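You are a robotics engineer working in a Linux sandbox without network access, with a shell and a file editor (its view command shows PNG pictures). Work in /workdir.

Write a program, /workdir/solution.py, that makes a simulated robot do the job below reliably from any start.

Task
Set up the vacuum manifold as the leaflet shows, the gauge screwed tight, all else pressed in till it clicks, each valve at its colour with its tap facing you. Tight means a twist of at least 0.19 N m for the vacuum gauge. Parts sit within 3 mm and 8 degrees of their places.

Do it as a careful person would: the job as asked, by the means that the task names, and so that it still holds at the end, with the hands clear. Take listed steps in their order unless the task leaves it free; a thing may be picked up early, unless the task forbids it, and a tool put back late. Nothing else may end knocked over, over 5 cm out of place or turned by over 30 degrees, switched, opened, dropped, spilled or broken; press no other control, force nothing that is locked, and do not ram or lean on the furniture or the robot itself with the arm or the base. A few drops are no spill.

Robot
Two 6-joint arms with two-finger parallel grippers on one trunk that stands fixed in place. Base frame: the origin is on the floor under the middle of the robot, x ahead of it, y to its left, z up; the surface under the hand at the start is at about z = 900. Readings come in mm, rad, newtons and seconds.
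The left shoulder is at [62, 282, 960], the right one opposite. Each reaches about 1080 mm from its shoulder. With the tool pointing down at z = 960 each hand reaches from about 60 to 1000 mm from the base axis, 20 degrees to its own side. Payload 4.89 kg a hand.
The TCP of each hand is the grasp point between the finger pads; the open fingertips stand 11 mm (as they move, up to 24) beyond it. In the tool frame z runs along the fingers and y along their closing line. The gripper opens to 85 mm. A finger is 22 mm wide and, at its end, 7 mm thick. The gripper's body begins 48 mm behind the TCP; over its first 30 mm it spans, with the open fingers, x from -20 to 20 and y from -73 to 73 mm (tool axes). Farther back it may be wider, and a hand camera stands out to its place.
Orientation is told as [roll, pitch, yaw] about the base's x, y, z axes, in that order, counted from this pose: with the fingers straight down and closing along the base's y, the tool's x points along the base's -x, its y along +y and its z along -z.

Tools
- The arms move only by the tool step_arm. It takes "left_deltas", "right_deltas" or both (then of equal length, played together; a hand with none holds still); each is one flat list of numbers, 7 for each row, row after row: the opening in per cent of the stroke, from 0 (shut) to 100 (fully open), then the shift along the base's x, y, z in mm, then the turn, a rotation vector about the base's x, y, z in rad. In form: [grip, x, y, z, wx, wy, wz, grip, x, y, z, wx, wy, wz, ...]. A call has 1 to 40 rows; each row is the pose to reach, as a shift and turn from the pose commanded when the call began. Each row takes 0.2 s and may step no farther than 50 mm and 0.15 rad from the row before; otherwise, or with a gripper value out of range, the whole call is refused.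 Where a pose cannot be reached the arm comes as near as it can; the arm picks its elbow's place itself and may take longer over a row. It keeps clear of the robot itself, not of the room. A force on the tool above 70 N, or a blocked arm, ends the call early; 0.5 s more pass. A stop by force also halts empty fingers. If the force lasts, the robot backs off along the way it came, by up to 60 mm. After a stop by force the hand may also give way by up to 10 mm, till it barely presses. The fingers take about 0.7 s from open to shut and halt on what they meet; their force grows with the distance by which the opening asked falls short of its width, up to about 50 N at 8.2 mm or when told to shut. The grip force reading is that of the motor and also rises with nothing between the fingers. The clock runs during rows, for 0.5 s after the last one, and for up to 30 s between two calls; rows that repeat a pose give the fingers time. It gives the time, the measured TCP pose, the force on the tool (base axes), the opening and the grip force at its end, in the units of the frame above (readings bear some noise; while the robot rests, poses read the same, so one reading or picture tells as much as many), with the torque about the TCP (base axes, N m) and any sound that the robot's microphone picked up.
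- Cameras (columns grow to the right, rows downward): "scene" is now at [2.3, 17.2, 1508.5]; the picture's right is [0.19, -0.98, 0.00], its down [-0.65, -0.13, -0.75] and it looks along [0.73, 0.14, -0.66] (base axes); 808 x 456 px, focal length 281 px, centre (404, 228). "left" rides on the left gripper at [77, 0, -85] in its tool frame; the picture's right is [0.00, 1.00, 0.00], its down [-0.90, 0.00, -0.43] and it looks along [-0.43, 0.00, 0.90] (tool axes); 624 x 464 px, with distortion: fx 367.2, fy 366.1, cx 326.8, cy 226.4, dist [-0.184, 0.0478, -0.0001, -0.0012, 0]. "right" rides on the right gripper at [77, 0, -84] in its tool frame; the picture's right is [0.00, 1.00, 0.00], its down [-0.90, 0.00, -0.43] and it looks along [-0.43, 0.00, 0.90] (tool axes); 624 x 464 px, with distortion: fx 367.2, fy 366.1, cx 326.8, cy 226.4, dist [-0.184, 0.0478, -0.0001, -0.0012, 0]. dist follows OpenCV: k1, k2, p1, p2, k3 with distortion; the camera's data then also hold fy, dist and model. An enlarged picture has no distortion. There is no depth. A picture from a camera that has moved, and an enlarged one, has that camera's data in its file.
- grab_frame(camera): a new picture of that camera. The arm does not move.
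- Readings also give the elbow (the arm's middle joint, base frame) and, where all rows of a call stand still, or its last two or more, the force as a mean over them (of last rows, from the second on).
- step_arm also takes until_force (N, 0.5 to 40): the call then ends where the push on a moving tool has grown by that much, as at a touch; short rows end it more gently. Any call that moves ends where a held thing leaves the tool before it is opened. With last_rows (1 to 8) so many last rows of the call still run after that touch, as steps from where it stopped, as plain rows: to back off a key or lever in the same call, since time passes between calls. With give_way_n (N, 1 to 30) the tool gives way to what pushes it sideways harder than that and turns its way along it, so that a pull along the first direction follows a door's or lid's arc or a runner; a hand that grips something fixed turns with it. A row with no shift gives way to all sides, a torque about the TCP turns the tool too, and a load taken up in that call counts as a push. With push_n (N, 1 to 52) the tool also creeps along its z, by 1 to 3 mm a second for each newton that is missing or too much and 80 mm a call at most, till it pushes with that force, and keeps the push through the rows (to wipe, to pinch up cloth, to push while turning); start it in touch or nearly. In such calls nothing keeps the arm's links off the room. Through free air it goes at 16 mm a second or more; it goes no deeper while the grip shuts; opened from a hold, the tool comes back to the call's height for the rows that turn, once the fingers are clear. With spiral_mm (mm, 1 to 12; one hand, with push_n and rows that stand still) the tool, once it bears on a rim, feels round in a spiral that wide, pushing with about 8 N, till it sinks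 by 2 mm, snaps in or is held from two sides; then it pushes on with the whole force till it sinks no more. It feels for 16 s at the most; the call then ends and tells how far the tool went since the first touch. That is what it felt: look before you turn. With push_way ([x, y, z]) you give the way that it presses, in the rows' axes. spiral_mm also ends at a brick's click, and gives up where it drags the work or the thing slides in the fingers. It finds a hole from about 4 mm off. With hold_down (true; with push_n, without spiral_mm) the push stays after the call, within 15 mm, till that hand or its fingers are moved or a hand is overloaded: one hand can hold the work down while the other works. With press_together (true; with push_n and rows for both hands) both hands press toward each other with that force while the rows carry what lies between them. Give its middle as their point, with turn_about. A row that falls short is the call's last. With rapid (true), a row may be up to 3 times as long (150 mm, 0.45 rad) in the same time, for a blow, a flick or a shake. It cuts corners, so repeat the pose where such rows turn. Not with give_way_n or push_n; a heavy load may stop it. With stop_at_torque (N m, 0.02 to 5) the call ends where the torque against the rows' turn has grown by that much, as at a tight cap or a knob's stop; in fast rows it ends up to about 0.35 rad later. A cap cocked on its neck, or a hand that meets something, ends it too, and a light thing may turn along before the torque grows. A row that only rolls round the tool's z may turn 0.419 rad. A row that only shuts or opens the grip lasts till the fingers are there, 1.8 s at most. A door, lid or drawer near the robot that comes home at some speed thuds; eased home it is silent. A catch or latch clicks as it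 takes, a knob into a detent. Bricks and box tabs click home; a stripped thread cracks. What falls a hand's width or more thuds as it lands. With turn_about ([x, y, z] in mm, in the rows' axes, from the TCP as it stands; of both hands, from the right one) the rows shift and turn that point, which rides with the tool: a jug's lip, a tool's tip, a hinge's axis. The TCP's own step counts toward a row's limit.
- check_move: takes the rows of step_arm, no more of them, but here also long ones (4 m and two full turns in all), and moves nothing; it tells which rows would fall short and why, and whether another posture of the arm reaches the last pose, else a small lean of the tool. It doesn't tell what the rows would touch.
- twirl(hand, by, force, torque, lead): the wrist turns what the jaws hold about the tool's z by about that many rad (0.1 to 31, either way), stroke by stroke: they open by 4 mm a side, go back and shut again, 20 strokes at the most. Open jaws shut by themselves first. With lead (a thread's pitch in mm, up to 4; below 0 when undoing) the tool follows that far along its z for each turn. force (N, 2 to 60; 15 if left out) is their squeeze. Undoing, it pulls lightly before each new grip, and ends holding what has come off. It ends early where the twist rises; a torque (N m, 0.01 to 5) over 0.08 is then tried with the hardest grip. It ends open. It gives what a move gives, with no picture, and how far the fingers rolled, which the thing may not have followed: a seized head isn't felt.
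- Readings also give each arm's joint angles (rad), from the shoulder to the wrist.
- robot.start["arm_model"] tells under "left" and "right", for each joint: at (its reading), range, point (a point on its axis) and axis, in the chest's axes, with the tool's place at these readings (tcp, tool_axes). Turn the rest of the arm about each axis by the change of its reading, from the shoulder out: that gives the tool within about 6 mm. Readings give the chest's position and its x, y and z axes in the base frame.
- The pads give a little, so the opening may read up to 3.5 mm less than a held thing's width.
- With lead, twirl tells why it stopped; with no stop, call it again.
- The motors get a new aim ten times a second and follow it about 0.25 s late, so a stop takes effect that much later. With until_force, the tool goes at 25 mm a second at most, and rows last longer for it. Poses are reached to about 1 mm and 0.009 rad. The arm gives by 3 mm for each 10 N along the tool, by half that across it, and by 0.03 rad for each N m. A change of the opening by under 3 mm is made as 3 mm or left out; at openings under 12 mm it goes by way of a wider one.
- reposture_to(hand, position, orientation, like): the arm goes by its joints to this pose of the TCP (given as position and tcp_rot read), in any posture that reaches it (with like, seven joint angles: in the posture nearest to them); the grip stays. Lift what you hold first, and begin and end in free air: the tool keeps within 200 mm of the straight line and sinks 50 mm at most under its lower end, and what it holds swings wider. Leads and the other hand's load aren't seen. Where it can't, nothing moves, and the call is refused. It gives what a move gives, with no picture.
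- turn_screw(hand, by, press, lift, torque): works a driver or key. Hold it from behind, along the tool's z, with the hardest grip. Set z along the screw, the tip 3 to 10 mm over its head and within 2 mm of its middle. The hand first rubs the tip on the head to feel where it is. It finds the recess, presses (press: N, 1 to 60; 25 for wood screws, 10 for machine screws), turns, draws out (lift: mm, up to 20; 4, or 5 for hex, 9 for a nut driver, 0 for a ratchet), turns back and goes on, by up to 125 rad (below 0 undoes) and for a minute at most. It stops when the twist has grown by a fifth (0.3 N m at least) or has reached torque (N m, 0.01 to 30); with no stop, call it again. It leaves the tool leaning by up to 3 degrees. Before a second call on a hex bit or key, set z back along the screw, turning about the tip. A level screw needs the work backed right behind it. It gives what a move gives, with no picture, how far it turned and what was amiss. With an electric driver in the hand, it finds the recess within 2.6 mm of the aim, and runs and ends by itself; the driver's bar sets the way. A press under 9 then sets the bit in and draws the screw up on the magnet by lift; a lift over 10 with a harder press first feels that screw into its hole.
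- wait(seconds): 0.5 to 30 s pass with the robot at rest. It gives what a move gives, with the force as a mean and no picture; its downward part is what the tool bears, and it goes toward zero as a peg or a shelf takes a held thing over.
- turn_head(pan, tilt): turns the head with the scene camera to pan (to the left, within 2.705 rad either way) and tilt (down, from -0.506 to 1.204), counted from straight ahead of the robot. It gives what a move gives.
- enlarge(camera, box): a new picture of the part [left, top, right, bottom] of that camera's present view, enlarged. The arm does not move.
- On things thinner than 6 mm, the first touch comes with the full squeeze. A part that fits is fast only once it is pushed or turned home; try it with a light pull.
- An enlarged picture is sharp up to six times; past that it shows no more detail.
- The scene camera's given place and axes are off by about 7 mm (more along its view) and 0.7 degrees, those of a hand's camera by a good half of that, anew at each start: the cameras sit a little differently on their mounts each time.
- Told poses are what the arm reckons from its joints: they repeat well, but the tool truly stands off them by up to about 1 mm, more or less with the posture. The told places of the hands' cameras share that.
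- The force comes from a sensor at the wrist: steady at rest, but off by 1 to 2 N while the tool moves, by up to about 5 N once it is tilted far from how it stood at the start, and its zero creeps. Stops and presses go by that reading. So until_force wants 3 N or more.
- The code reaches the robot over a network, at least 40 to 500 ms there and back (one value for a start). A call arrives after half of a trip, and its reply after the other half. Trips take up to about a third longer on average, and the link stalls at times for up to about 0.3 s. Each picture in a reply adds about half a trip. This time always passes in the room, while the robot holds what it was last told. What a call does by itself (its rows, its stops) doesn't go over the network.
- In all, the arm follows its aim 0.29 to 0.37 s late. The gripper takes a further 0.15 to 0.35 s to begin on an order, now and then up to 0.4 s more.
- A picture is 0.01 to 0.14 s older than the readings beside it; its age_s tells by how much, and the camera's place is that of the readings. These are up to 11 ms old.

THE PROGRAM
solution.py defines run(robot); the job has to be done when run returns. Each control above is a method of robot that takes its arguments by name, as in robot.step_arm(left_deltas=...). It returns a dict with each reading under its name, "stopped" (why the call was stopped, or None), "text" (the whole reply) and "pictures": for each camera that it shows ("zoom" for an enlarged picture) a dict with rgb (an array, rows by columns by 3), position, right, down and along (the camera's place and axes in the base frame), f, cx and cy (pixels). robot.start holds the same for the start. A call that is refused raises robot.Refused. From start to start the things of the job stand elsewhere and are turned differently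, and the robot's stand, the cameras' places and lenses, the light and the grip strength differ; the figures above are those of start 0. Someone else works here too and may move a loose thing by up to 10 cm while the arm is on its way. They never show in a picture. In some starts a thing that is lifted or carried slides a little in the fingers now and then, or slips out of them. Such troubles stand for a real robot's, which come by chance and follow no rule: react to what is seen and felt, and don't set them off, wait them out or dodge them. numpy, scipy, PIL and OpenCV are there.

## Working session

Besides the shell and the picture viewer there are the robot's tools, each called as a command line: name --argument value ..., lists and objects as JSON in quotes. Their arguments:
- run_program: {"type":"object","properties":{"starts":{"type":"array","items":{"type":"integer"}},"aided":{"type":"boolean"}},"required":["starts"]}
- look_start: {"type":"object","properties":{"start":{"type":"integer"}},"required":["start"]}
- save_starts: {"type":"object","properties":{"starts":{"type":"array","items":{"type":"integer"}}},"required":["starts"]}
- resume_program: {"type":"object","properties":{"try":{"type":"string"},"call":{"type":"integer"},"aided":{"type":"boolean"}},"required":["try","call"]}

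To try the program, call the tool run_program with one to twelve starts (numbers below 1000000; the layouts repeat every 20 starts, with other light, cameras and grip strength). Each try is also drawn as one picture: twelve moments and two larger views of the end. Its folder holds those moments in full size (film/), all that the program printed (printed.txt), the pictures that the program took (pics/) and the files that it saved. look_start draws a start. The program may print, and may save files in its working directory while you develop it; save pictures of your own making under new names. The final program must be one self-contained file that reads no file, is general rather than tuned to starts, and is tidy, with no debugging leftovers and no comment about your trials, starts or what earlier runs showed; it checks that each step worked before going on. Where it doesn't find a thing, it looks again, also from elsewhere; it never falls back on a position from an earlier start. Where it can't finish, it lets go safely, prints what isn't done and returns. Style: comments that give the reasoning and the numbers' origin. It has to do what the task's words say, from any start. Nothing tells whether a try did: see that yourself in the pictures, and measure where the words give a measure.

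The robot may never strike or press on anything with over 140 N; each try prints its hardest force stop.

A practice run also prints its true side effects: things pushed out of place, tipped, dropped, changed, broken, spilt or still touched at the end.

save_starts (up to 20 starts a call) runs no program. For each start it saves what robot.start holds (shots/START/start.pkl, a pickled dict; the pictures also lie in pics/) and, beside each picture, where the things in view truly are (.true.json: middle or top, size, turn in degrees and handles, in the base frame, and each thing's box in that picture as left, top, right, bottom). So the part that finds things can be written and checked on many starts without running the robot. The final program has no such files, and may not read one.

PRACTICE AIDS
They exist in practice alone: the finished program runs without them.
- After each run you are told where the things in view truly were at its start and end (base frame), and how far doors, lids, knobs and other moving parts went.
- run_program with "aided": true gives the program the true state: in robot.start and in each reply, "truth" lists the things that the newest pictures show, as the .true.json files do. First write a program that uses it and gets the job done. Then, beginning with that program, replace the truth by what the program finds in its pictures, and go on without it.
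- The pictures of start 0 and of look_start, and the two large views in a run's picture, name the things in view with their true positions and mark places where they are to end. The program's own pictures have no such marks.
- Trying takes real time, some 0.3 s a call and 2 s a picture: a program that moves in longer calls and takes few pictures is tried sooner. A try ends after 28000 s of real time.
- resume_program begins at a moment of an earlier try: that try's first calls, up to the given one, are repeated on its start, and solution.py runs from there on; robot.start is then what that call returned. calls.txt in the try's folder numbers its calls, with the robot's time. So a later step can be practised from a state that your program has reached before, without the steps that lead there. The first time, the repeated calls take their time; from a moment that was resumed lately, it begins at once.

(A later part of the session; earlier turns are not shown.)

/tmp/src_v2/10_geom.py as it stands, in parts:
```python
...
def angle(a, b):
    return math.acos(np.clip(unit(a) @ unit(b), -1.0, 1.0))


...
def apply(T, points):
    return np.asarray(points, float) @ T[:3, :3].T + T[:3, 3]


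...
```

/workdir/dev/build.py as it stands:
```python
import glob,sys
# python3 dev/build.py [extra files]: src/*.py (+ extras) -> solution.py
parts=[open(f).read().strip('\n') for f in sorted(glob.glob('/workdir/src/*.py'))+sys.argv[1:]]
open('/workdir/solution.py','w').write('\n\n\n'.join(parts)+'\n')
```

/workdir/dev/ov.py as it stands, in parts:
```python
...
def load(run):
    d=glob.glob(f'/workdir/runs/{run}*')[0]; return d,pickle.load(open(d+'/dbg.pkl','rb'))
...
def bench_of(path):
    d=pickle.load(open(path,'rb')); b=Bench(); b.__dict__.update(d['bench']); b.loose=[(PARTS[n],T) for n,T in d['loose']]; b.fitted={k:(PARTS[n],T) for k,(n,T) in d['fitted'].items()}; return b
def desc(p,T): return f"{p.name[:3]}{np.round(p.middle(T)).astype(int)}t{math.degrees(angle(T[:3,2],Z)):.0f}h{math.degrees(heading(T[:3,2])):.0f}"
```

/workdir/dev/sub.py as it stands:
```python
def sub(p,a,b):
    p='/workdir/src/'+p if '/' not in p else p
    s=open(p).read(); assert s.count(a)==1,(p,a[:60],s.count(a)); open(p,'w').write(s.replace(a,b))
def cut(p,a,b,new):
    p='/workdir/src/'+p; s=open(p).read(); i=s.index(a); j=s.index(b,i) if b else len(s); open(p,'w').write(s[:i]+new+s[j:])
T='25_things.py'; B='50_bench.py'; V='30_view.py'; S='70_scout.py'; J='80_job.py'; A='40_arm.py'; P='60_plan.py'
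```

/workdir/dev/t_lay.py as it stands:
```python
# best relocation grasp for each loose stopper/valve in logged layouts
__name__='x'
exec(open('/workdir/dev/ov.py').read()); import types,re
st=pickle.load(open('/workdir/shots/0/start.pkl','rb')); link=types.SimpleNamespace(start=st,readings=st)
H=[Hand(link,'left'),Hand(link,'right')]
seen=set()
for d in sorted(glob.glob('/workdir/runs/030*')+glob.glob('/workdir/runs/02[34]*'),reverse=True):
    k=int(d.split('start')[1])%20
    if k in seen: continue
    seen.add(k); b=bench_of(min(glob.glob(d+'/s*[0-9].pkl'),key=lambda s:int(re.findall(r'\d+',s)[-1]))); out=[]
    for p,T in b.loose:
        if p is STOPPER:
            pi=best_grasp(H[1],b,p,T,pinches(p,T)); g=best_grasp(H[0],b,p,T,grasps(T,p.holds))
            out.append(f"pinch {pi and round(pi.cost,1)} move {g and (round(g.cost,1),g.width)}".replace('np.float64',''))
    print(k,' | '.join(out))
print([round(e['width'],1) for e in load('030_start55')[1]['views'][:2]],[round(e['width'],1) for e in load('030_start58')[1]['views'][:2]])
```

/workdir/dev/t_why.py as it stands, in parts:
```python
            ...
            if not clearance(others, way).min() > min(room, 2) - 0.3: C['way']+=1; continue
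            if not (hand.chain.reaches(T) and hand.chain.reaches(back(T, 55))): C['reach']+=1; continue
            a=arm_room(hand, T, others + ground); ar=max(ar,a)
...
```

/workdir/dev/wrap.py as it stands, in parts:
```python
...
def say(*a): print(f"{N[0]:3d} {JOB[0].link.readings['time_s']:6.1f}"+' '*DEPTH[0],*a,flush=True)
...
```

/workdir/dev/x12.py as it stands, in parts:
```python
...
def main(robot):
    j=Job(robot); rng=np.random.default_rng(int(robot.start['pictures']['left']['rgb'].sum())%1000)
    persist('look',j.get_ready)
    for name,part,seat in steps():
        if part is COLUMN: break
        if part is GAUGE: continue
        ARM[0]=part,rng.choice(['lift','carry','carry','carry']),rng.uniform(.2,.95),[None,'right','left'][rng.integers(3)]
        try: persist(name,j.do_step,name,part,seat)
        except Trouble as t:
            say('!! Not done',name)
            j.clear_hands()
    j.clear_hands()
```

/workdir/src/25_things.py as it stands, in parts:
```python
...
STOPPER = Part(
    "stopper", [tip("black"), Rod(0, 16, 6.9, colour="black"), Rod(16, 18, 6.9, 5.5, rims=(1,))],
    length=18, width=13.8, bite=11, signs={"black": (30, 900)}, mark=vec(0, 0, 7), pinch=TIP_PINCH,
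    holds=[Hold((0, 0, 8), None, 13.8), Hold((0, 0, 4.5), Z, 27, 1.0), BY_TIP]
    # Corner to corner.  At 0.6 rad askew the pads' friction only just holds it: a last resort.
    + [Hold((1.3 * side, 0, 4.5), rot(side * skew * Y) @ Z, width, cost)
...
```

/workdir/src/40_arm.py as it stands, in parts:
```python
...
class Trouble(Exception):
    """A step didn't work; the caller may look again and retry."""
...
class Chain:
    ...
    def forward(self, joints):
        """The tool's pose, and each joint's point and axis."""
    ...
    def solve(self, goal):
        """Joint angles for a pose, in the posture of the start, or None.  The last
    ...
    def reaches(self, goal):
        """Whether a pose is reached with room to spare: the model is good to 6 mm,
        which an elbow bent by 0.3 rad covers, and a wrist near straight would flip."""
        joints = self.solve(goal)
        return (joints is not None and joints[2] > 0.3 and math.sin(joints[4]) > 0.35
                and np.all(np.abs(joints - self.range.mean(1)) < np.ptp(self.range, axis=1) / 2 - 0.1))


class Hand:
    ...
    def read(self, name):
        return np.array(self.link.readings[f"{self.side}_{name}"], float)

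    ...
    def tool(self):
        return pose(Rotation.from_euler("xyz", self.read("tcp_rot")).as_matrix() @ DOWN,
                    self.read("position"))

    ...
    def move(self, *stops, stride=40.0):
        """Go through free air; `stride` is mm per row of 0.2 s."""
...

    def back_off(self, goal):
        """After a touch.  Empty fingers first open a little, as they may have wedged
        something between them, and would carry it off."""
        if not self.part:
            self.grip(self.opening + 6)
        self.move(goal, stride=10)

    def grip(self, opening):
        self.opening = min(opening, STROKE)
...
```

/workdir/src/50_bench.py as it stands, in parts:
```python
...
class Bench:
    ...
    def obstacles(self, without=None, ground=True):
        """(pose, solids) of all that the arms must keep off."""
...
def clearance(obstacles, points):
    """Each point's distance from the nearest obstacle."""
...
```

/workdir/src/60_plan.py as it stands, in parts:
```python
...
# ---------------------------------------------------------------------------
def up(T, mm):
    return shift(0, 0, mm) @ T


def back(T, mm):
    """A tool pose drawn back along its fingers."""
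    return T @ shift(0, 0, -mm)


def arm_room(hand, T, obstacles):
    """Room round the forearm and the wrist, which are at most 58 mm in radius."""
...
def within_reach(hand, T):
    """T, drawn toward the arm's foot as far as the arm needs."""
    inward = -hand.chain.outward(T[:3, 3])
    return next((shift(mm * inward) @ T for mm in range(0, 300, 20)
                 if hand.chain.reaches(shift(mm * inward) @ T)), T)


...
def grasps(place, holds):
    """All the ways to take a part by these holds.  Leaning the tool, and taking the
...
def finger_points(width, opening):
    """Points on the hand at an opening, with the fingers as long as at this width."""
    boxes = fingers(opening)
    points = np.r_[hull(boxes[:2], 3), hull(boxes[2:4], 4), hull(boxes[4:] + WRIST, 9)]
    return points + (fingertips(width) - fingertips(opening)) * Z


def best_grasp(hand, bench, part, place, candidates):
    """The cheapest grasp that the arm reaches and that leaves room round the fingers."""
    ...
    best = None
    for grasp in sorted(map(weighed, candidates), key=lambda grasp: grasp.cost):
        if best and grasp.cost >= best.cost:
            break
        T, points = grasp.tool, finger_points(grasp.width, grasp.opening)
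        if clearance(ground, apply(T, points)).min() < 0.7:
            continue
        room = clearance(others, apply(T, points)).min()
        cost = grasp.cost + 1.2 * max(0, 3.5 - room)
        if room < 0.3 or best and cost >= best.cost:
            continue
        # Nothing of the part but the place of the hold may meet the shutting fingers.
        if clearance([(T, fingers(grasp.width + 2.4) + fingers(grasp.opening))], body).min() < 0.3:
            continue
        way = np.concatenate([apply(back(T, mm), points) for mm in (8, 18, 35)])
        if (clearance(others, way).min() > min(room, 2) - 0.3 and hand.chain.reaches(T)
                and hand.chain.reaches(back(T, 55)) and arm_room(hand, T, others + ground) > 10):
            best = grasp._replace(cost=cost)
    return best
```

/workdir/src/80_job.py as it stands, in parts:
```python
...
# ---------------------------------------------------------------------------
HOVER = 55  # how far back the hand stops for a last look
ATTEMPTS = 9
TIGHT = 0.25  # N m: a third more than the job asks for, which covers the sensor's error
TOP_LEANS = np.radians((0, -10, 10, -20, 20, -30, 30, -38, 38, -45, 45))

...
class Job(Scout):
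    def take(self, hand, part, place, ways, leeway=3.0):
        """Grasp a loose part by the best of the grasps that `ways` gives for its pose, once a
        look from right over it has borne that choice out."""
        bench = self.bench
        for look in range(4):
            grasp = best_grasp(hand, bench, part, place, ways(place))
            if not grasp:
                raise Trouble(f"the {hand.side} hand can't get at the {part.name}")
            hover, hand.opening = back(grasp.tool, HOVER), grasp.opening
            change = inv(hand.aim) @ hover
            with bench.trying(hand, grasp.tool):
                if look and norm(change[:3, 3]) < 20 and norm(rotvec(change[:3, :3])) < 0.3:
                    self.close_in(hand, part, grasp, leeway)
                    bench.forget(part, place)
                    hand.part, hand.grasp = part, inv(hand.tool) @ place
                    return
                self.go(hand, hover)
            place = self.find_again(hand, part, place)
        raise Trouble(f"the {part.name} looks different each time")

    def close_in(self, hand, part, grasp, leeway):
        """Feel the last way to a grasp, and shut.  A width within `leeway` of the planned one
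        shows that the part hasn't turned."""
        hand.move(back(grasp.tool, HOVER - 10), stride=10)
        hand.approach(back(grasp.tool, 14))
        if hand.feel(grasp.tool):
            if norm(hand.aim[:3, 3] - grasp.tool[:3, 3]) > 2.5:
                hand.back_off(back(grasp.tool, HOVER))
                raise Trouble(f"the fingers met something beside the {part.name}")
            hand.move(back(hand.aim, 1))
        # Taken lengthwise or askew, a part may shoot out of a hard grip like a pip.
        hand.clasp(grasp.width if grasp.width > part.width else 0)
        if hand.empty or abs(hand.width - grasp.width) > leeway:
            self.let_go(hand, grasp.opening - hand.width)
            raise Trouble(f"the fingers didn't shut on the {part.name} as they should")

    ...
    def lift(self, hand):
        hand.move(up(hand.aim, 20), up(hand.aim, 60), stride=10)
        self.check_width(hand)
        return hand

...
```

```bash
cd /workdir && cat > /tmp/e10.py <<'EOF'
exec(open('/workdir/dev/sub.py').read())
sub(P,'''        cost = grasp.cost + 1.2 * max(0, 3.5 - room)
        if room < 0.3 or best and cost >= best.cost:
            continue
''','''        if room < 0.3:
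            continue
        # A stretched arm can't come in straight from the whole height.
        cost = grasp.cost + 1.2 * max(0, 3.5 - room) + 3 * (not hand.chain.reaches(back(T, HOVER)))
        if best and cost >= best.cost:
            continue
''')
sub(P,'hand.chain.reaches(back(T, 55))','hand.chain.reaches(back(T, 18))')
sub(J,'''HOVER = 55  # how far back the hand stops for a last look
''','')
sub(P,'''def up(T, mm):''','''HOVER = 55  # how far back the hand stops for a last look


def up(T, mm):''')
sub(J,'''hover, hand.opening = back(grasp.tool, HOVER), grasp.opening''','''hover, hand.opening = within_reach(hand, back(grasp.tool, HOVER)), grasp.opening''')
sub(J,'''        hand.move(back(grasp.tool, HOVER - 10), stride=10)
''','''        start = within_reach(hand, back(grasp.tool, HOVER - 10))
        hand.move(start, stride=10)
''')
sub(J,'''                hand.back_off(back(grasp.tool, HOVER))
                raise Trouble(f"the fingers met''','''                hand.back_off(back(grasp.tool, 18), start)
                raise Trouble(f"the fingers met''')
sub(A,'def back_off(self, goal):','def back_off(self, *stops):')
sub(A,'''        self.move(goal, stride=10)

    def grip''','''        self.move(*stops, stride=10)

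    def grip''')
sub(J,'hand.move(up(hand.aim, 20), up(hand.aim, 60), stride=10)','hand.move(up(hand.aim, 20), within_reach(hand, up(hand.aim, 60)), stride=10)')
EOF
python3 /tmp/e10.py && python3 dev/build.py && python3 dev/lint.py | tail -1; sed -i 's/back(T, 55)/back(T, 18)/' dev/t_why.py; python3 dev/t_why.py 035_start13 388 green | head -7; python3 dev/t_lay.py
```

```text
max line 110 lines 2106 triple blank 0
gre[893 537 910]t98h4
  left 0 14 {'ground': 820, 'room': 20} -99
  left 1 41 {'ground': 178, 'room': 16, 'reach': 2, 'OK': 2, 'way': 2} 43.7
  left 2 27 {} -99
  left 3 5.6 {'room': 150, 'ground': 186} -99
  left 4 7 {'room': 70, 'reach': 37, 'way': 9, 'OK': 34} 69.9
  left 5 7 {'room': 95, 'self': 22, 'reach': 1, 'OK': 24, 'ground': 8} 73.1
13 pinch None move (0.0, 13.8)
0 pinch 0.9 move (0.6, 13.8) | pinch None move (4.7, 26.8)
19 pinch 2.6 move ((2.2), 13.8) | pinch 1.4 move (0.5, 13.8)
18 pinch None move ((0.4), 13.8)
17 pinch None move (0.6, 13.8)
16 pinch None move (2.2, 27) | pinch None move ((1.3), 13.8)
15 pinch None move (0.0, 13.8) | pinch None move (0.6, 13.8)
14 pinch None move (0.5, 13.8) | pinch None move (0.0, 13.8)
12 pinch None move (0.0, 13.8) | pinch None move (2.6, 27)
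10 pinch None move (0.6, 13.8) | pinch None move (1.2, 27)
9 pinch 1.2 move (0.6, 13.8) | pinch None move (0.1, 13.8)
8 pinch None move (2.4, 28.1) | pinch None move (0.5, 13.8)
7 pinch 1.0 move (0.0, 13.8) | pinch None move (1.5, 13.8)
6 pinch None move (0.5, 13.8) | pinch None move (1.5, 13.8)
5 pinch 1.3 move (0.6, 13.8) | pinch 2.6 move (0.0, 13.8)
4 pinch None move (2.7, 5.6)
3 pinch None move (0.5, 13.8)
2 pinch 2.6 move (0.0, 13.8) | pinch None move (0.6, 13.8)
1 pinch 0.8 move (0.1, 13.8) | pinch None move (0.0, 13.8)
[13.6, 59.6] [13.5, 60.0]
```

```bash
cd /workdir && mv src /tmp/src_new && cp -r /tmp/src_v2 src && python3 dev/t_lay.py | head -3; rm -r src && mv /tmp/src_new src; s=$(ls runs/030_start60/ | grep -E '^s[0-9]+.pkl' | sed 's/[^0-9]//g' | sort -n | head -1); python3 dev/t_why.py 030_start60 $s stopper | grep -v right; grep -E "grasp left|shut left" runs/030_start60/log.txt | head -12 | cut -c1-110
```

```text
13 pinch None move (0.3, 13.8)
0 pinch 0.9 move (0.6, 13.8) | pinch None move ((6.5), 26.8)
19 pinch 2.2 move ((2.9), 5.6) | pinch 1.4 move (0.5, 13.8)
sto[710  74 911]t90h72
  left 0 13.8 {'ground': 756, 'OK': 84} 89.3
  left 1 27 {'ground': 128, 'OK': 30, 'reach': 36, 'room': 3, 'way': 3} 89.1
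  left 2 5.6 {'self': 40, 'OK': 24, 'ground': 270, 'room': 2} 87.1
  left 3 28.1 {'ground': 128, 'OK': 63, 'room': 3, 'reach': 6} 89.4
  left 4 26.8 {'ground': 128, 'OK': 69, 'room': 3} 88.7
  left 5 28.1 {'ground': 122, 'OK': 71, 'room': 4, 'way': 3} 88.4
  left 6 26.8 {'ground': 118, 'OK': 74, 'room': 4, 'way': 4} 88.1
sto[636 516 912]t91h-150
  left 0 13.8 {'ground': 742, 'room': 98} -99
  left 1 27 {'ground': 118, 'room': 82} -99
  left 2 5.6 {'room': 62, 'ground': 274} -99
  left 3 28.1 {'room': 72, 'OK': 16, 'ground': 112} 85.6
  left 4 26.8 {'room': 52, 'OK': 40, 'ground': 108} 98.6
  left 5 28.1 {'ground': 120, 'room': 80} -99
  left 6 26.8 {'ground': 120, 'room': 80} -99
114  294.1     grasp left c0.59 w13.8 lean0 yaw83 [713.45 130.8  931.98] 0.1s
114  294.1      grasp left c0.59 w13.8 lean0 yaw83 [713.45 130.8  931.98] 0.1s
117  311.5      grasp left c0.45 w13.8 lean0 yaw83 [712.67 130.24 931.88] 0.1s
121  321.0      shut left 13.9 46.8 [ 0.  -0.8  0.1]
144  377.9      shut left 13.6 45.9 [2.3 0.4 0.3]
162  407.5     grasp left c2.80 w26.8 lean1 yaw-94 [634.99 508.19 930.16] 1.1s
162  407.5      grasp left c2.80 w26.8 lean1 yaw-94 [634.99 508.19 930.16] 1.0s
165  416.2      grasp left c2.76 w26.8 lean0 yaw-94 [634.82 507.47 929.84] 0.9s
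169  426.7      shut left 21.2 47.5 [ 0.5 -0.1  0.1]
192  489.3      shut left 13.6 46.9 [2.6 1.  0.3]
209  517.6     grasp left c2.09 w7 lean1 yaw-49 [656.5  312.85 945.68] 0.5s
209  517.6      grasp left c2.09 w7 lean1 yaw-49 [656.5  312.85 945.68] 0.5s
```

```bash
cd /workdir && python3 - <<'EOF'
__name__='x'
exec(open('/workdir/dev/ov.py').read()); import types,re
st=pickle.load(open('/workdir/shots/0/start.pkl','rb')); link=types.SimpleNamespace(start=st,readings=st); L=Hand(link,'left')
for d in glob.glob('/workdir/runs/0[123]*_start*0'):
    if int(d.split('start')[1])%20 or not glob.glob(d+'/s*[0-9].pkl'): continue
    try: b=bench_of(min(glob.glob(d+'/s*[0-9].pkl'),key=lambda s:int(re.findall(r'\d+',s)[-1])))
    except Exception as e: continue
    for p,T in b.loose:
        if p is STOPPER and T[1,3]>480:
            out=[]
            for h in p.holds[3:5]:
                g=best_grasp(L,b,p,T,grasps(T,[h]))
                out.append(g and (round(float(g.cost),1),g.width,round(float(clearance(b.obstacles(without=(p,T),ground=False),apply(g.tool,finger_points(g.width,g.opening))).min()),1),round(math.degrees(angle(g.tool[:3,2],-Z)))))
            print(d[-12:],desc(p,T),out)
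EOF
```

```text
s/015_start0 sto[636 516 911]t90h-149 [(5.8, 28.1, 0.7, 0), (4.7, 26.8, 4.9, 0)]
s/027_start0 sto[636 516 911]t91h-149 [(6.1, 28.1, 0.6, 1), (4.7, 26.8, 4.5, 1)]
s/029_start0 sto[635 516 911]t91h-150 [(6.4, 28.1, 0.6, 1), (4.7, 26.8, 4.5, 1)]
s/028_start0 sto[636 516 911]t91h-150 [(5.9, 28.1, 0.7, 1), (4.7, 26.8, 4.5, 1)]
/019_start40 sto[636 515 911]t89h-149 [(6.6, 28.1, 0.5, 1), (5.2, 26.8, 4.5, 1)]
/030_start60 sto[636 516 912]t91h-150 [(6.4, 28.1, 0.3, 1), (4.7, 26.8, 4.1, 1)]
s/014_start0 sto[636 516 911]t90h-149 [(5.8, 28.1, 0.7, 0), (4.7, 26.8, 4.9, 0)]
s/012_start0 sto[635 515 911]t89h-149 [(5.8, 28.1, 0.8, 1), (4.7, 26.8, 4.8, 1)]
s/016_start0 sto[636 516 911]t90h-149 [(5.8, 28.1, 0.7, 0), (4.7, 26.8, 4.9, 0)]
s/022_start0 sto[635 515 911]t91h-150 [(5.7, 28.1, 0.8, 1), (4.7, 26.8, 4.7, 1)]
```

```bash
cd /workdir && cat >> dev/wrap.py <<'EOF'
_cf=Hand.can_follow
def cf(self,poses):
    r=_cf(self,poses)
    if not r: say('  CANT',self.side,self.aim[:3,3],poses[-1][:3,3],poses[-1][:3,2],self.link.readings['text'][:200])
    return r
Hand.can_follow=cf
EOF
sed -e '/if part is COLUMN: break/d' -e '/if part is GAUGE: continue/d' -e "s/        ARM\[0\]=part,rng.choice/        ARM[0]=None\n        if rng.uniform()<(.8 if part is GAUGE else .6): ARM[0]=part,rng.choice/" -e "s/\[None,'right','left'\]\[rng.integers(3)\]/None if part in RACKED_AT else [None,'right','right','left'][rng.integers(4)]/" dev/x12.py > dev/x14.py; tail -12 dev/x14.py; python3 dev/build.py dev/wrap.py dev/x14.py
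```

```text
Link.call=c2
def main(robot):
    j=Job(robot); rng=np.random.default_rng(int(robot.start['pictures']['left']['rgb'].sum())%1000)
    persist('look',j.get_ready)
    for name,part,seat in steps():
        ARM[0]=None
        if rng.uniform()<(.8 if part is GAUGE else .6): ARM[0]=part,rng.choice(['lift','carry','carry','carry']),rng.uniform(.2,.95),None if part in RACKED_AT else [None,'right','right','left'][rng.integers(4)]
        try: persist(name,j.do_step,name,part,seat)
        except Trouble as t:
            say('!! Not done',name)
            j.clear_hands()
    j.clear_hands()
```

run_program --starts '[0,13,6,15]' --aided true

```text
start 0: the program ran to its end; ended at 4702 s after 2070 calls; force stops 1, the hardest at 70 N; side effects: none; picture: runs/036_start0/film.png
truly, at the start (base frame, mm): vacuum gauge middle [657.0, -248.0, 950.0], turned -90.0 degrees; luer stopper middle [635.0, 515.0, 911.0], turned 25.0 degrees; luer stopper middle [709.0, 73.0, 911.0], turned -106.0 degrees; red luer valve middle [661.0, 306.0, 912.0], turned -45.0 degrees; yellow luer valve middle [617.0, 465.0, 931.0], turned -90.0 degrees; green luer valve middle [687.0, 465.0, 931.0], turned -90.0 degrees; blue luer valve middle [557.0, 349.0, 912.0], turned 72.0 degrees; binding column middle [622.0, -140.0, 942.0], turned -90.0 degrees; binding column middle [622.0, -190.0, 942.0], turned -90.0 degrees; binding column middle [692.0, -140.0, 942.0], turned -90.0 degrees; binding column middle [692.0, -190.0, 942.0], turned -90.0 degrees; vacuum manifold middle [607.0, 108.0, 934.0], turned -90.0 degrees; valve holder middle [657.0, 410.0, 912.0], turned -90.0 degrees; manifold tray middle [657.0, 110.0, 906.0], turned -90.0 degrees
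truly, at the end (base frame, mm): vacuum gauge middle [611.0, -4.0, 977.0], turned -27.0 degrees; luer stopper middle [611.0, 45.0, 969.0], turned -106.0 degrees; luer stopper middle [611.0, 165.0, 969.0], turned -108.0 degrees; red luer valve middle [607.0, 245.0, 976.0], turned -94.0 degrees; yellow luer valve middle [607.0, 205.0, 975.0], turned -91.0 degrees; green luer valve middle [607.0, 125.0, 976.0], turned -93.0 degrees; blue luer valve middle [607.0, 85.0, 976.0], turned -89.0 degrees; binding column middle [611.0, 245.0, 1022.0], turned -75.0 degrees; binding column middle [617.0, 45.0, 996.0], turned 22.0 degrees; binding column middle [611.0, 205.0, 1022.0], turned -120.0 degrees; binding column middle [611.0, 125.0, 1022.0], turned -78.0 degrees; valve holder middle [657.0, 410.0, 912.0], turned -90.0 degrees; column holder middle [657.0, -190.0, 921.0], turned -90.0 degrees; vacuum manifold middle [607.0, 108.0, 934.0], turned -90.0 degrees
truly, parts that move: rear unit fourth drawer slides from 0 (shut) to 300 (open) mm: 0 at the start, 0 to 0 on the way, 0 at the end; film box flap turns from 0 (shut) to 120 (open) degrees: 16 at the start, 16 to 16 on the way, 16 at the end
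1345 3028.5    !! no column was found
1515 3418.1    !! no column was found
1690 3814.3    !! no column was found
1704 3836.8   !! the manifold wasn't found
1892 4280.0    !! no column was found
2068 4697.1    !! no column was found
2068 4697.1 !! Not done the column on valve 5
cpu 1494

start 13: the program ran to its end; ended at 1640 s after 727 calls; force stops 0; side effects: none; picture: runs/036_start13/film.png
truly, at the start (base frame, mm): vacuum gauge middle [857.0, -248.0, 950.0], turned -90.0 degrees; luer stopper middle [969.0, 200.0, 911.0], turned -9.0 degrees; luer stopper middle [737.0, 435.0, 911.0], turned 53.0 degrees; red luer valve middle [982.0, 395.0, 912.0], turned 134.0 degrees; yellow luer valve middle [831.0, 511.0, 915.0], turned -63.0 degrees; green luer valve middle [884.0, 562.0, 908.0], turned 91.0 degrees; blue luer valve middle [817.0, 410.0, 931.0], turned -90.0 degrees; binding column middle [822.0, -140.0, 942.0], turned -90.0 degrees; binding column middle [822.0, -190.0, 942.0], turned -90.0 degrees; binding column middle [892.0, -140.0, 942.0], turned -90.0 degrees; binding column middle [892.0, -190.0, 942.0], turned -90.0 degrees
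truly, at the end (base frame, mm): vacuum gauge middle [814.0, -4.0, 977.0], turned -89.0 degrees; luer stopper middle [814.0, 45.0, 969.0], turned -80.0 degrees; luer stopper middle [813.0, 165.0, 969.0], turned -19.0 degrees; red luer valve middle [808.0, 245.0, 976.0], turned -90.0 degrees; yellow luer valve middle [808.0, 205.0, 975.0], turned -89.0 degrees; green luer valve middle [809.0, 125.0, 975.0], turned -89.0 degrees; blue luer valve middle [809.0, 85.0, 975.0], turned -90.0 degrees; binding column middle [812.0, 245.0, 1022.0], turned -44.0 degrees; binding column middle [814.0, 86.0, 1022.0], turned -60.0 degrees; binding column middle [813.0, 125.0, 1022.0], turned -92.0 degrees; binding column middle [812.0, 205.0, 1022.0], turned -75.0 degrees
truly, parts that move: rear unit fourth drawer slides from 0 (shut) to 300 (open) mm: 0 at the start, 0 to 0 on the way, 0 at the end; film box flap turns from 0 (shut) to 120 (open) degrees: 16 at the start, 16 to 16 on the way, 16 at the end
133  354.8   !! the right arm was stopped: INJECTED
303  703.2    !! the left arm was stopped: INJECTED
395  925.9   !! the left arm was stopped: INJECTED
488 1142.7    !! the left arm was stopped: INJECTED
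651 1498.5   !! the right arm was stopped: INJECTED
cpu 236

start 6: the program ran to its end; ended at 763 s after 705 calls; force stops 0; side effects: none; picture: runs/036_start6/film.png
truly, at the start (base frame, mm): vacuum gauge middle [707.0, -298.0, 950.0], turned -90.0 degrees; luer stopper middle [580.0, 365.0, 911.0], turned -143.0 degrees; luer stopper middle [831.0, 326.0, 911.0], turned -14.0 degrees; red luer valve middle [778.0, 387.0, 912.0], turned 175.0 degrees; yellow luer valve middle [632.0, 466.0, 916.0], turned -64.0 degrees; green luer valve middle [758.0, 452.0, 912.0], turned 112.0 degrees; blue luer valve middle [624.0, 299.0, 912.0], turned 148.0 degrees; binding column middle [672.0, -190.0, 942.0], turned -90.0 degrees; binding column middle [672.0, -240.0, 942.0], turned -90.0 degrees; binding column middle [742.0, -190.0, 942.0], turned -90.0 degrees; binding column middle [742.0, -240.0, 942.0], turned -90.0 degrees; vacuum manifold middle [657.0, 58.0, 934.0], turned -90.0 degrees; column holder middle [707.0, -240.0, 921.0], turned -90.0 degrees
truly, at the end (base frame, mm): vacuum gauge middle [661.0, -54.0, 977.0], turned -90.0 degrees; luer stopper middle [661.0, -5.0, 969.0], turned -100.0 degrees; luer stopper middle [661.0, 115.0, 969.0], turned -50.0 degrees; red luer valve middle [479.0, -86.0, 908.0], turned 35.0 degrees; yellow luer valve middle [632.0, 466.0, 916.0], turned -64.0 degrees; green luer valve middle [758.0, 452.0, 912.0], turned 112.0 degrees; blue luer valve middle [624.0, 299.0, 912.0], turned 148.0 degrees; binding column middle [672.0, -190.0, 942.0], turned -90.0 degrees; binding column middle [672.0, -240.0, 942.0], turned -90.0 degrees; binding column middle [742.0, -190.0, 942.0], turned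 -90.0 degrees; binding column middle [742.0, -240.0, 942.0], turned -90.0 degrees; column holder middle [707.0, -240.0, 921.0], turned -90.0 degrees; vacuum manifold middle [657.0, 58.0, 934.0], turned -90.0 degrees; manifold tray middle [707.0, 60.0, 906.0], turned -90.0 degrees; rear unit fourth drawer middle [490.0, -300.0, 684.0], slid to 0.0 (shut 0.0, open 300.0)
truly, parts that move: rear unit fourth drawer slides from 0 (shut) to 300 (open) mm: 0 at the start, 0 to 0 on the way, 0 at the end
670  623.4   !! there is no clear way for the left arm
675  623.4   !! there is no clear way for the left arm
680  623.4   !! there is no clear way for the left arm
685  623.4   !! there is no clear way for the left arm
690  623.4   !! there is no clear way for the left arm
695  623.4   !! there is no clear way for the left arm
695  623.4 !! Not done the column on valve 5
cpu 174

start 15: the program ran to its end; ended at 5318 s after 2823 calls; force stops 0; side effects: none; picture: runs/036_start15/film.png
truly, at the start (base frame, mm): vacuum gauge middle [807.0, -248.0, 950.0], turned -90.0 degrees; luer stopper middle [902.0, 378.0, 911.0], turned 97.0 degrees; luer stopper middle [839.0, 148.0, 911.0], turned -30.0 degrees; red luer valve middle [903.0, 426.0, 912.0], turned -108.0 degrees; yellow luer valve middle [706.0, 461.0, 912.0], turned -146.0 degrees; green luer valve middle [891.0, 475.0, 912.0], turned -155.0 degrees; blue luer valve middle [730.0, 383.0, 912.0], turned -80.0 degrees; binding column middle [772.0, -140.0, 942.0], turned -90.0 degrees; binding column middle [772.0, -190.0, 942.0], turned -90.0 degrees; binding column middle [842.0, -140.0, 942.0], turned -90.0 degrees; binding column middle [842.0, -190.0, 942.0], turned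 -90.0 degrees; vacuum manifold middle [757.0, 108.0, 934.0], turned -90.0 degrees; valve holder middle [807.0, 410.0, 912.0], turned -90.0 degrees
truly, at the end (base frame, mm): vacuum gauge middle [761.0, -4.0, 977.0], turned -90.0 degrees; luer stopper middle [761.0, 165.0, 969.0], turned 50.0 degrees; luer stopper middle [803.0, 39.0, 911.0], turned 33.0 degrees; red luer valve middle [757.0, 245.0, 975.0], turned -90.0 degrees; yellow luer valve middle [757.0, 205.0, 975.0], turned -90.0 degrees; green luer valve middle [757.0, 125.0, 975.0], turned -90.0 degrees; blue luer valve middle [757.0, 85.0, 976.0], turned -88.0 degrees; binding column middle [762.0, 48.0, 1003.0], turned -163.0 degrees; binding column middle [761.0, 125.0, 1022.0], turned -90.0 degrees; binding column middle [761.0, 205.0, 1022.0], turned -47.0 degrees; binding column middle [761.0, 245.0, 1022.0], turned -76.0 degrees
truly, parts that move: rear unit fourth drawer slides from 0 (shut) to 300 (open) mm: 0 at the start, 0 to 0 on the way, 0 at the end; film box flap turns from 0 (shut) to 120 (open) degrees: 16 at the start, 16 to 16 on the way, 16 at the end; spray bottle trigger turns from 0 (shut) to 22 (open) degrees: -0 at the start, -0 to -0 on the way, -0 at the end
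1596 2942.3    !! no column was found
1848 3444.1    !! no column was found
2092 3911.0    !! no column was found
2340 4391.9    !! no column was found
2583 4848.5    !! no column was found
2821 5306.5    !! no column was found
2821 5306.5 !! Not done the column on valve 5
cpu 2657
```

```bash
cd /workdir; for s in 0 6 15; do echo == $s; grep -E "!!|  INJECT|SHORT|twist" runs/036_start$s/log.txt | cut -c1-130 | uniq -f2 | head -32; done; grep CANT runs/036_start*/log.txt | cut -c1-330 | uniq -f2 | head -8
```

```text
== 0
 62  118.2   INJECT gauge carry right [ 612.2   -3.2 1035.9]
 62  118.2   !! the right arm was stopped: INJECTED
211  524.2     . twirl left the twist at the wrist rose to the torque asked for [] [610.8, -3.5, 1005.0] [-0.3, -0.5, -0.1]
236  564.4     twist 0.63 [ 610.7   -3.5 1005.1]
365  844.5   INJECT red valve lift right [429.6 -24.4 986.9]
365  844.5   !! the right arm was stopped: INJECTED
519 1162.6    INJECT blue valve carry left [ 444.1   77.5 1014.3]
519 1162.6    !! the left arm was stopped: INJECTED
596 1310.4   INJECT column carry right [ 647.6    0.8 1105.6]
596 1310.4   !! the right arm was stopped: INJECTED
701 1526.3   INJECT column carry right [ 611.5  124.2 1104.7]
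701 1526.3   !! the right arm was stopped: INJECTED
924 2030.1    !! no column was found
1156 2579.2    !! the column isn't where it was
1345 3028.5    !! no column was found
1704 3836.8   !! the manifold wasn't found
1892 4280.0    !! no column was found
2068 4697.1 !! Not done the column on valve 5
== 6
 67  203.5     . twirl right the twist at the wrist rose to the torque asked for [] [660.6, -53.9, 1006.0] [0.3, -0.4, -0.2]
 91  233.4     twist 0.55 [ 660.4  -53.7 1006.3]
108  275.4    INJECT stopper carry left [ 595.2  107.4 1014.7]
108  275.4    !! the left arm was stopped: INJECTED
267  547.4    INJECT red valve carry left [ 573.4  162.3 1029.9]
267  547.4    !! the left arm was stopped: INJECTED
310  623.4    !! there is no clear way for the left arm
315  623.4   !! there is no clear way for the left arm
345  623.4 !! Not done the valve in port 1
355  623.4    !! there is no clear way for the left arm
360  623.4   !! there is no clear way for the left arm
395  623.4 !! Not done the valve in port 2
405  623.4    !! there is no clear way for the left arm
410  623.4   !! there is no clear way for the left arm
445  623.4 !! Not done the valve in port 4
455  623.4    !! there is no clear way for the left arm
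460  623.4   !! there is no clear way for the left arm
495  623.4 !! Not done the valve in port 5
505  623.4     !! there is no clear way for the left arm
510  623.4   !! there is no clear way for the left arm
545  623.4 !! Not done the column on valve 1
555  623.4     !! there is no clear way for the left arm
560  623.4   !! there is no clear way for the left arm
595  623.4 !! Not done the column on valve 2
605  623.4     !! there is no clear way for the left arm
610  623.4   !! there is no clear way for the left arm
645  623.4 !! Not done the column on valve 4
655  623.4     !! there is no clear way for the left arm
660  623.4   !! there is no clear way for the left arm
695  623.4 !! Not done the column on valve 5
== 15
 69  196.8     . twirl right the twist at the wrist rose to the torque asked for [] [761.4, -4.7, 1004.7] [0.2, 0.5, 0.2]
 95  228.2     twist 0.45 [ 761.3   -4.8 1004.9]
110  263.4    !! the fingers didn't shut on the stopper as they should
145  325.9    INJECT stopper carry left [ 581.1   -3.8 1018.8]
145  325.9    !! the left arm was stopped: INJECTED
221  440.8    !! the stopper isn't where it was
358  704.0   !! neither hand can get at the stopper
521  916.7 !! Not done the stopper in port 6
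535  955.6    INJECT red valve carry left [ 729.6  216.1 1016.5]
535  955.6    !! the left arm was stopped: INJECTED
632 1131.7    INJECT yellow valve carry left [ 650.7  175.4 1015.8]
632 1131.7    !! the left arm was stopped: INJECTED
897 1593.0   INJECT column carry right [ 758.1  123.8 1107. ]
897 1593.0   !! the right arm was stopped: INJECTED
1016 1798.9    !! the column isn't where it was
1278 2328.1    !! no column was found
1352 2464.7    !! the column isn't where it was
1596 2942.3    !! no column was found
2821 5306.5 !! Not done the column on valve 5
runs/036_start6/log.txt:306  623.4      CANT left [ 487.25 -146.78  976.57] [ 485.76  -81.91 1014.59] [ 0.  0. -1.] left hand would fall short: row 1, 2, 3, 4, 5, 6, 7, 8 (row 1: the arm would meet the other arm; short by 6.0 mm and 0.0 rad; another posture of the arm reaches the last pose)
runs/036_start6/log.txt:307  623.4      CANT left [ 487.25 -146.78  976.57] [ 485.76  -81.91 1014.59] [ 0.  0. -1.] left hand would fall short: row 1, 2, 3, 4, 5, 6, 7, 8, 9, 10, 11, 12, 13, 14, 15 (row 1: the arm would meet the other arm; short by 7.0 mm and 0.0 rad; another posture of the arm reaches the last pos
runs/036_start6/log.txt:308  623.4      CANT left [ 487.25 -146.78  976.57] [ 485.76  -81.91 1014.59] [ 0.  0. -1.] left hand would fall short: row 1, 2, 3, 4, 5, 6, 7, 8, 9, 10, 11, 12, 13, 14, 15, 16, 17, 18, 19 (row 1: the arm would meet the other arm; short by 8.0 mm and 0.0 rad; another posture of the arm reac
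runs/036_start6/log.txt:309  623.4      CANT left [ 487.25 -146.78  976.57] [ 485.76  -81.91 1014.59] [ 0.  0. -1.] left hand would fall short: row 1, 2, 3, 4, 5, 6, 7, 8, 9, 10, 11, 12, 13, 14, 15, 16, 17, 18, 19, 20, 21, 22 (row 1: the arm would meet the other arm; short by 8.0 mm and 0.0 rad; another posture of 
runs/036_start6/log.txt:310  623.4      CANT left [ 487.25 -146.78  976.57] [ 485.76  -81.91 1014.59] [ 0.  0. -1.] left hand would fall short: row 1, 2, 3, 4, 5, 6, 7, 8, 9, 10, 11, 12, 13, 14, 15, 16, 17, 18, 19, 20, 21, 22, 23, 24, 25, 26, 27, 28, 29 (row 1: the arm would meet the other arm; short by 11.0 mm and
runs/036_start6/log.txt:311  623.4     CANT left [ 486.4 -146.5  976.6] [ 627.89   58.34 1212.74] [ 0.  0. -1.] left hand would fall short: row 1, 2, 3, 4, 5, 6, 7, 8, 9, 10 (row 1: the arm would meet the other arm; short by 6.0 mm and 0.0 rad; another posture of the arm reaches the last pose)
runs/036_start6/log.txt:312  623.4     CANT left [ 486.4 -146.5  976.6] [ 627.89   58.34 1212.74] [ 0.  0. -1.] left hand would fall short: row 1, 2, 3, 4, 5, 6, 7, 8, 9, 10, 11, 12, 13, 14, 15, 16, 17, 18, 19, 20 (row 1: the arm would meet the other arm; short by 8.0 mm and 0.0 rad; another posture of the arm 
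runs/036_start6/log.txt:313  623.4     CANT left [ 486.4 -146.5  976.6] [ 627.89   58.34 1212.74] [ 0.  0. -1.] left hand would fall short: row 1, 2, 3, 4, 5, 6, 7, 8, 9, 10, 11, 12, 13, 14, 15, 16, 17, 18, 19, 20, 21, 22, 23 (row 1: the arm would meet the other arm; short by 8.0 mm and 0.0 rad; another posture
```

```bash
cd /workdir && python3 - <<'EOF'
__name__='x'
exec(open('/workdir/dev/ov.py').read())
for run,name in (('036_start0','vacuum gauge'),('036_start13','vacuum gauge'),('036_start15','luer stopper')):
    d,D=load(run); last=set(); print(run)
    for e in D['views']:
        for x in e['truth'] or []:
            if x['name']==name:
                k=(*[int(round(c/3)*3) for c in x['centre']],int(x['tilt']),int(x['yaw']) if 'gauge' in name else 0)
                if k not in last and e['n']<700: print('  ',e['n'],x['centre'],x['tilt'],x['yaw'])
                last.add(k)
EOF
sed -n '/^295 /,/^306 /p' runs/036_start6/log.txt | grep -v "fit " | cut -c1-150 | head -24; sed -n '/^180 /,/^236 /p' runs/036_start0/log.txt | grep -v "fit " | cut -c1-170 | head -24
```

```text
036_start0
   4 [657.0, -248.0, 950.0] 0 -90.0
   68 [682.0, -3.0, 921.0] 48 12.0
   179 [430.0, 5.0, 924.0] 91 36.0
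   192 [528.0, 24.0, 1071.0] 46 -21.0
   205 [611.0, -4.0, 994.0] 1 -27.0
   238 [610.0, -4.0, 977.0] 0 -27.0
   277 [611.0, -4.0, 977.0] 0 -27.0
036_start13
   4 [857.0, -248.0, 950.0] 0 -90.0
   61 [811.0, -5.0, 996.0] 1 -90.0
   97 [814.0, -3.0, 977.0] 0 -89.0
036_start15
   4 [902.0, 378.0, 911.0] 90 97.0
   4 [839.0, 148.0, 911.0] 90 -30.0
   63 [900.0, 379.0, 911.0] 90 171.0
   113 [803.0, 39.0, 911.0] 90 33.0
   149 [604.0, 48.0, 907.0] 90 171.0
   192 [676.0, 26.0, 1073.0] 45 40.0
   205 [760.0, 166.0, 987.0] 1 49.0
   216 [761.0, 165.0, 969.0] 0 50.0
```

```bash
cd /workdir && awk '$1>=97 && $1<=113' runs/036_start15/log.txt | grep -v "fit " | cut -c1-150 | head -24; echo; awk '$1>=296 && $1<=306' runs/036_start6/log.txt | grep -v "fit " | cut -c1-150 | head -20; python3 dev/ov.py 036_start15 $(python3 -c "
import pickle
D=pickle.load(open('runs/036_start15/dbg.pkl','rb')); print(*[e['n'] for e in D['views'] if 97<e['n']<112][:2],*[e['n'] for e in D['views'] if 340<e['n']<=358][-2:])") raw
```

```text
 98  230.2 STEP the stopper in port 3 0 ['col[ 773 -141  942]t1', 'col[ 843 -191  943]t0', 'col[ 843 -141  943]t0', 'col[ 773 -191  942]t1', 'sto[902 
 98  230.2 fit_part stopper 
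 98  230.2  fetch stopper 
 98  230.2   seek stopper
 98  230.2     grasp right None 0.1s
 98  230.2     grasp right None 0.1s
 98  230.2     grasp left c0.59 w13.8 lean0 yaw81 [901.25 374.46 931.75] 0.1s
 98  230.2     grasp left c0.01 w13.8 lean0 yaw-3 [835.78 147.41 930.18] 0.1s
 98  230.2     grasp right None 8.5s
 98  230.2     grasp right c2.31 w13.8 lean30 yaw177 [831.6  147.63 932.44] 1.4s
 98  230.2   take left stopper  
 98  230.2      grasp left c0.01 w13.8 lean0 yaw-3 [835.78 147.41 930.18] 0.1s
104  251.1      grasp left c0.00 w13.8 lean0 yaw-3 [835.71 146.39 930.22] 0.1s
108  259.3      shut left 0.0 34.1 [-0.4  0.2  0.1]
110  263.4    !! the fingers didn't shut on the stopper as they should
110  263.4 STEP the stopper in port 3 1 ['col[ 773 -141  942]t1', 'col[ 843 -191  943]t0', 'col[ 843 -141  943]t0', 'col[ 773 -191  942]t1', 'sto[902 
110  263.4 recover stopper 
110  263.4  find_manifold left

297  600.7      shut left 5.8 46.4 [-0.1 -0.4  0.9]
298  603.1   lay_down left
306  623.4      CANT left [ 487.25 -146.78  976.57] [ 485.76  -81.91 1014.59] [ 0.  0. -1.] left hand would fall short: row 1, 2, 3, 4, 5, 6, 7, 8 (ro
```

View /workdir/v/a.png

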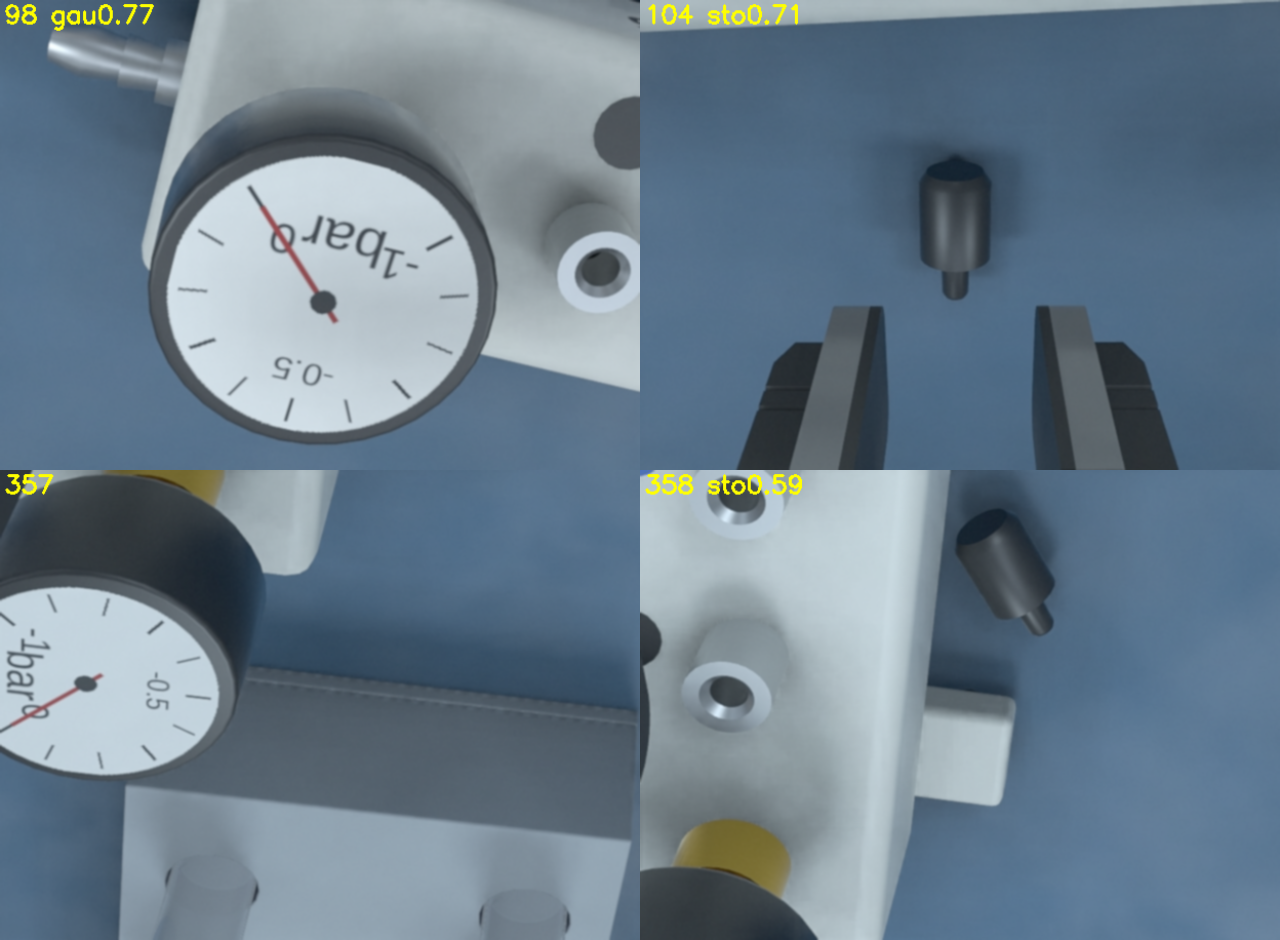

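```bash
cd /workdir && python3 dev/t_why.py 036_start15 358 stopper | head -8; python3 - <<'EOF'
__name__='x'
exec(open('/workdir/dev/ov.py').read()); import types
d='/workdir/runs/036_start6'; S=pickle.load(open(d+'/s310.pkl','rb')); st=S['start']
link=types.SimpleNamespace(start=st,readings=st); L=Hand(link,'left'); R=Hand(link,'right')
for h in (L,R):
    T=S['hands'][h.side]['aim']; q=h.chain.solve(T); print(h.side,T[:3,3],T[:3,2],T[:3,0],q); print(h.chain.forward(q)[1].round())
print(arm_room(L,S['hands']['left']['aim'],[]))
EOF
```

```text
sto[803  39 911]t90h124
  left 0 13.8 {'room': 120, 'ground': 720} -99
  left 1 27 {'room': 102, 'ground': 98} -99
  left 2 5.6 {'room': 78, 'ground': 258} -99
  left 3 28.1 {'room': 102, 'ground': 98} -99
  left 4 26.8 {'room': 102, 'ground': 98} -99
  left 5 28.1 {'room': 102, 'ground': 98} -99
  left 6 26.8 {'room': 100, 'ground': 100} -99
left [ 487.25 -146.78  976.57] [ 0.18  0.73 -0.66] [ 0.97 -0.24  0.  ] [ 0.93  0.98  0.6   0.95  2.19 -2.25]
[[  60.  420.  960.]
 [ -51.  338.  960.]
 [ 264.  133. 1198.]
 [ 497. -182. 1195.]
 [ 395. -258. 1195.]
 [ 461. -250. 1070.]]
right [ 390. -370. 1210.] [ 0.  0. -1.] [-1.  0.  0.] [-0.26 -0.42  1.72  1.3   1.57 -0.26]
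[[  60. -420.  960.]
 [  96. -287.  960.]
 [-105. -368. 1348.]
 [ 260. -467. 1452.]
 [ 293. -344. 1452.]
 [ 390. -370. 1352.]]
-25.87111691817023
```

```bash
cd /workdir && ls shots/0/ shots/0/pics | head; python3 - <<'EOF'
import cv2,glob,numpy as np
fs=[glob.glob(f'/workdir/shots/{k}/pics/*scene.png') for k in (1,6,13,18)]
ims=[cv2.imread(f[0]) for f in fs if f]
cv2.imwrite('/workdir/v/a.png',cv2.resize(np.vstack([np.hstack(ims[:2]),np.hstack(ims[2:4])]),None,fx=.85,fy=.85,interpolation=cv2.INTER_AREA))
EOF
```

```text
shots/0/:
pics
start.pkl

shots/0/pics:
000_left.json
000_left.png
000_left.true.json
000_right.json
000_right.png
```

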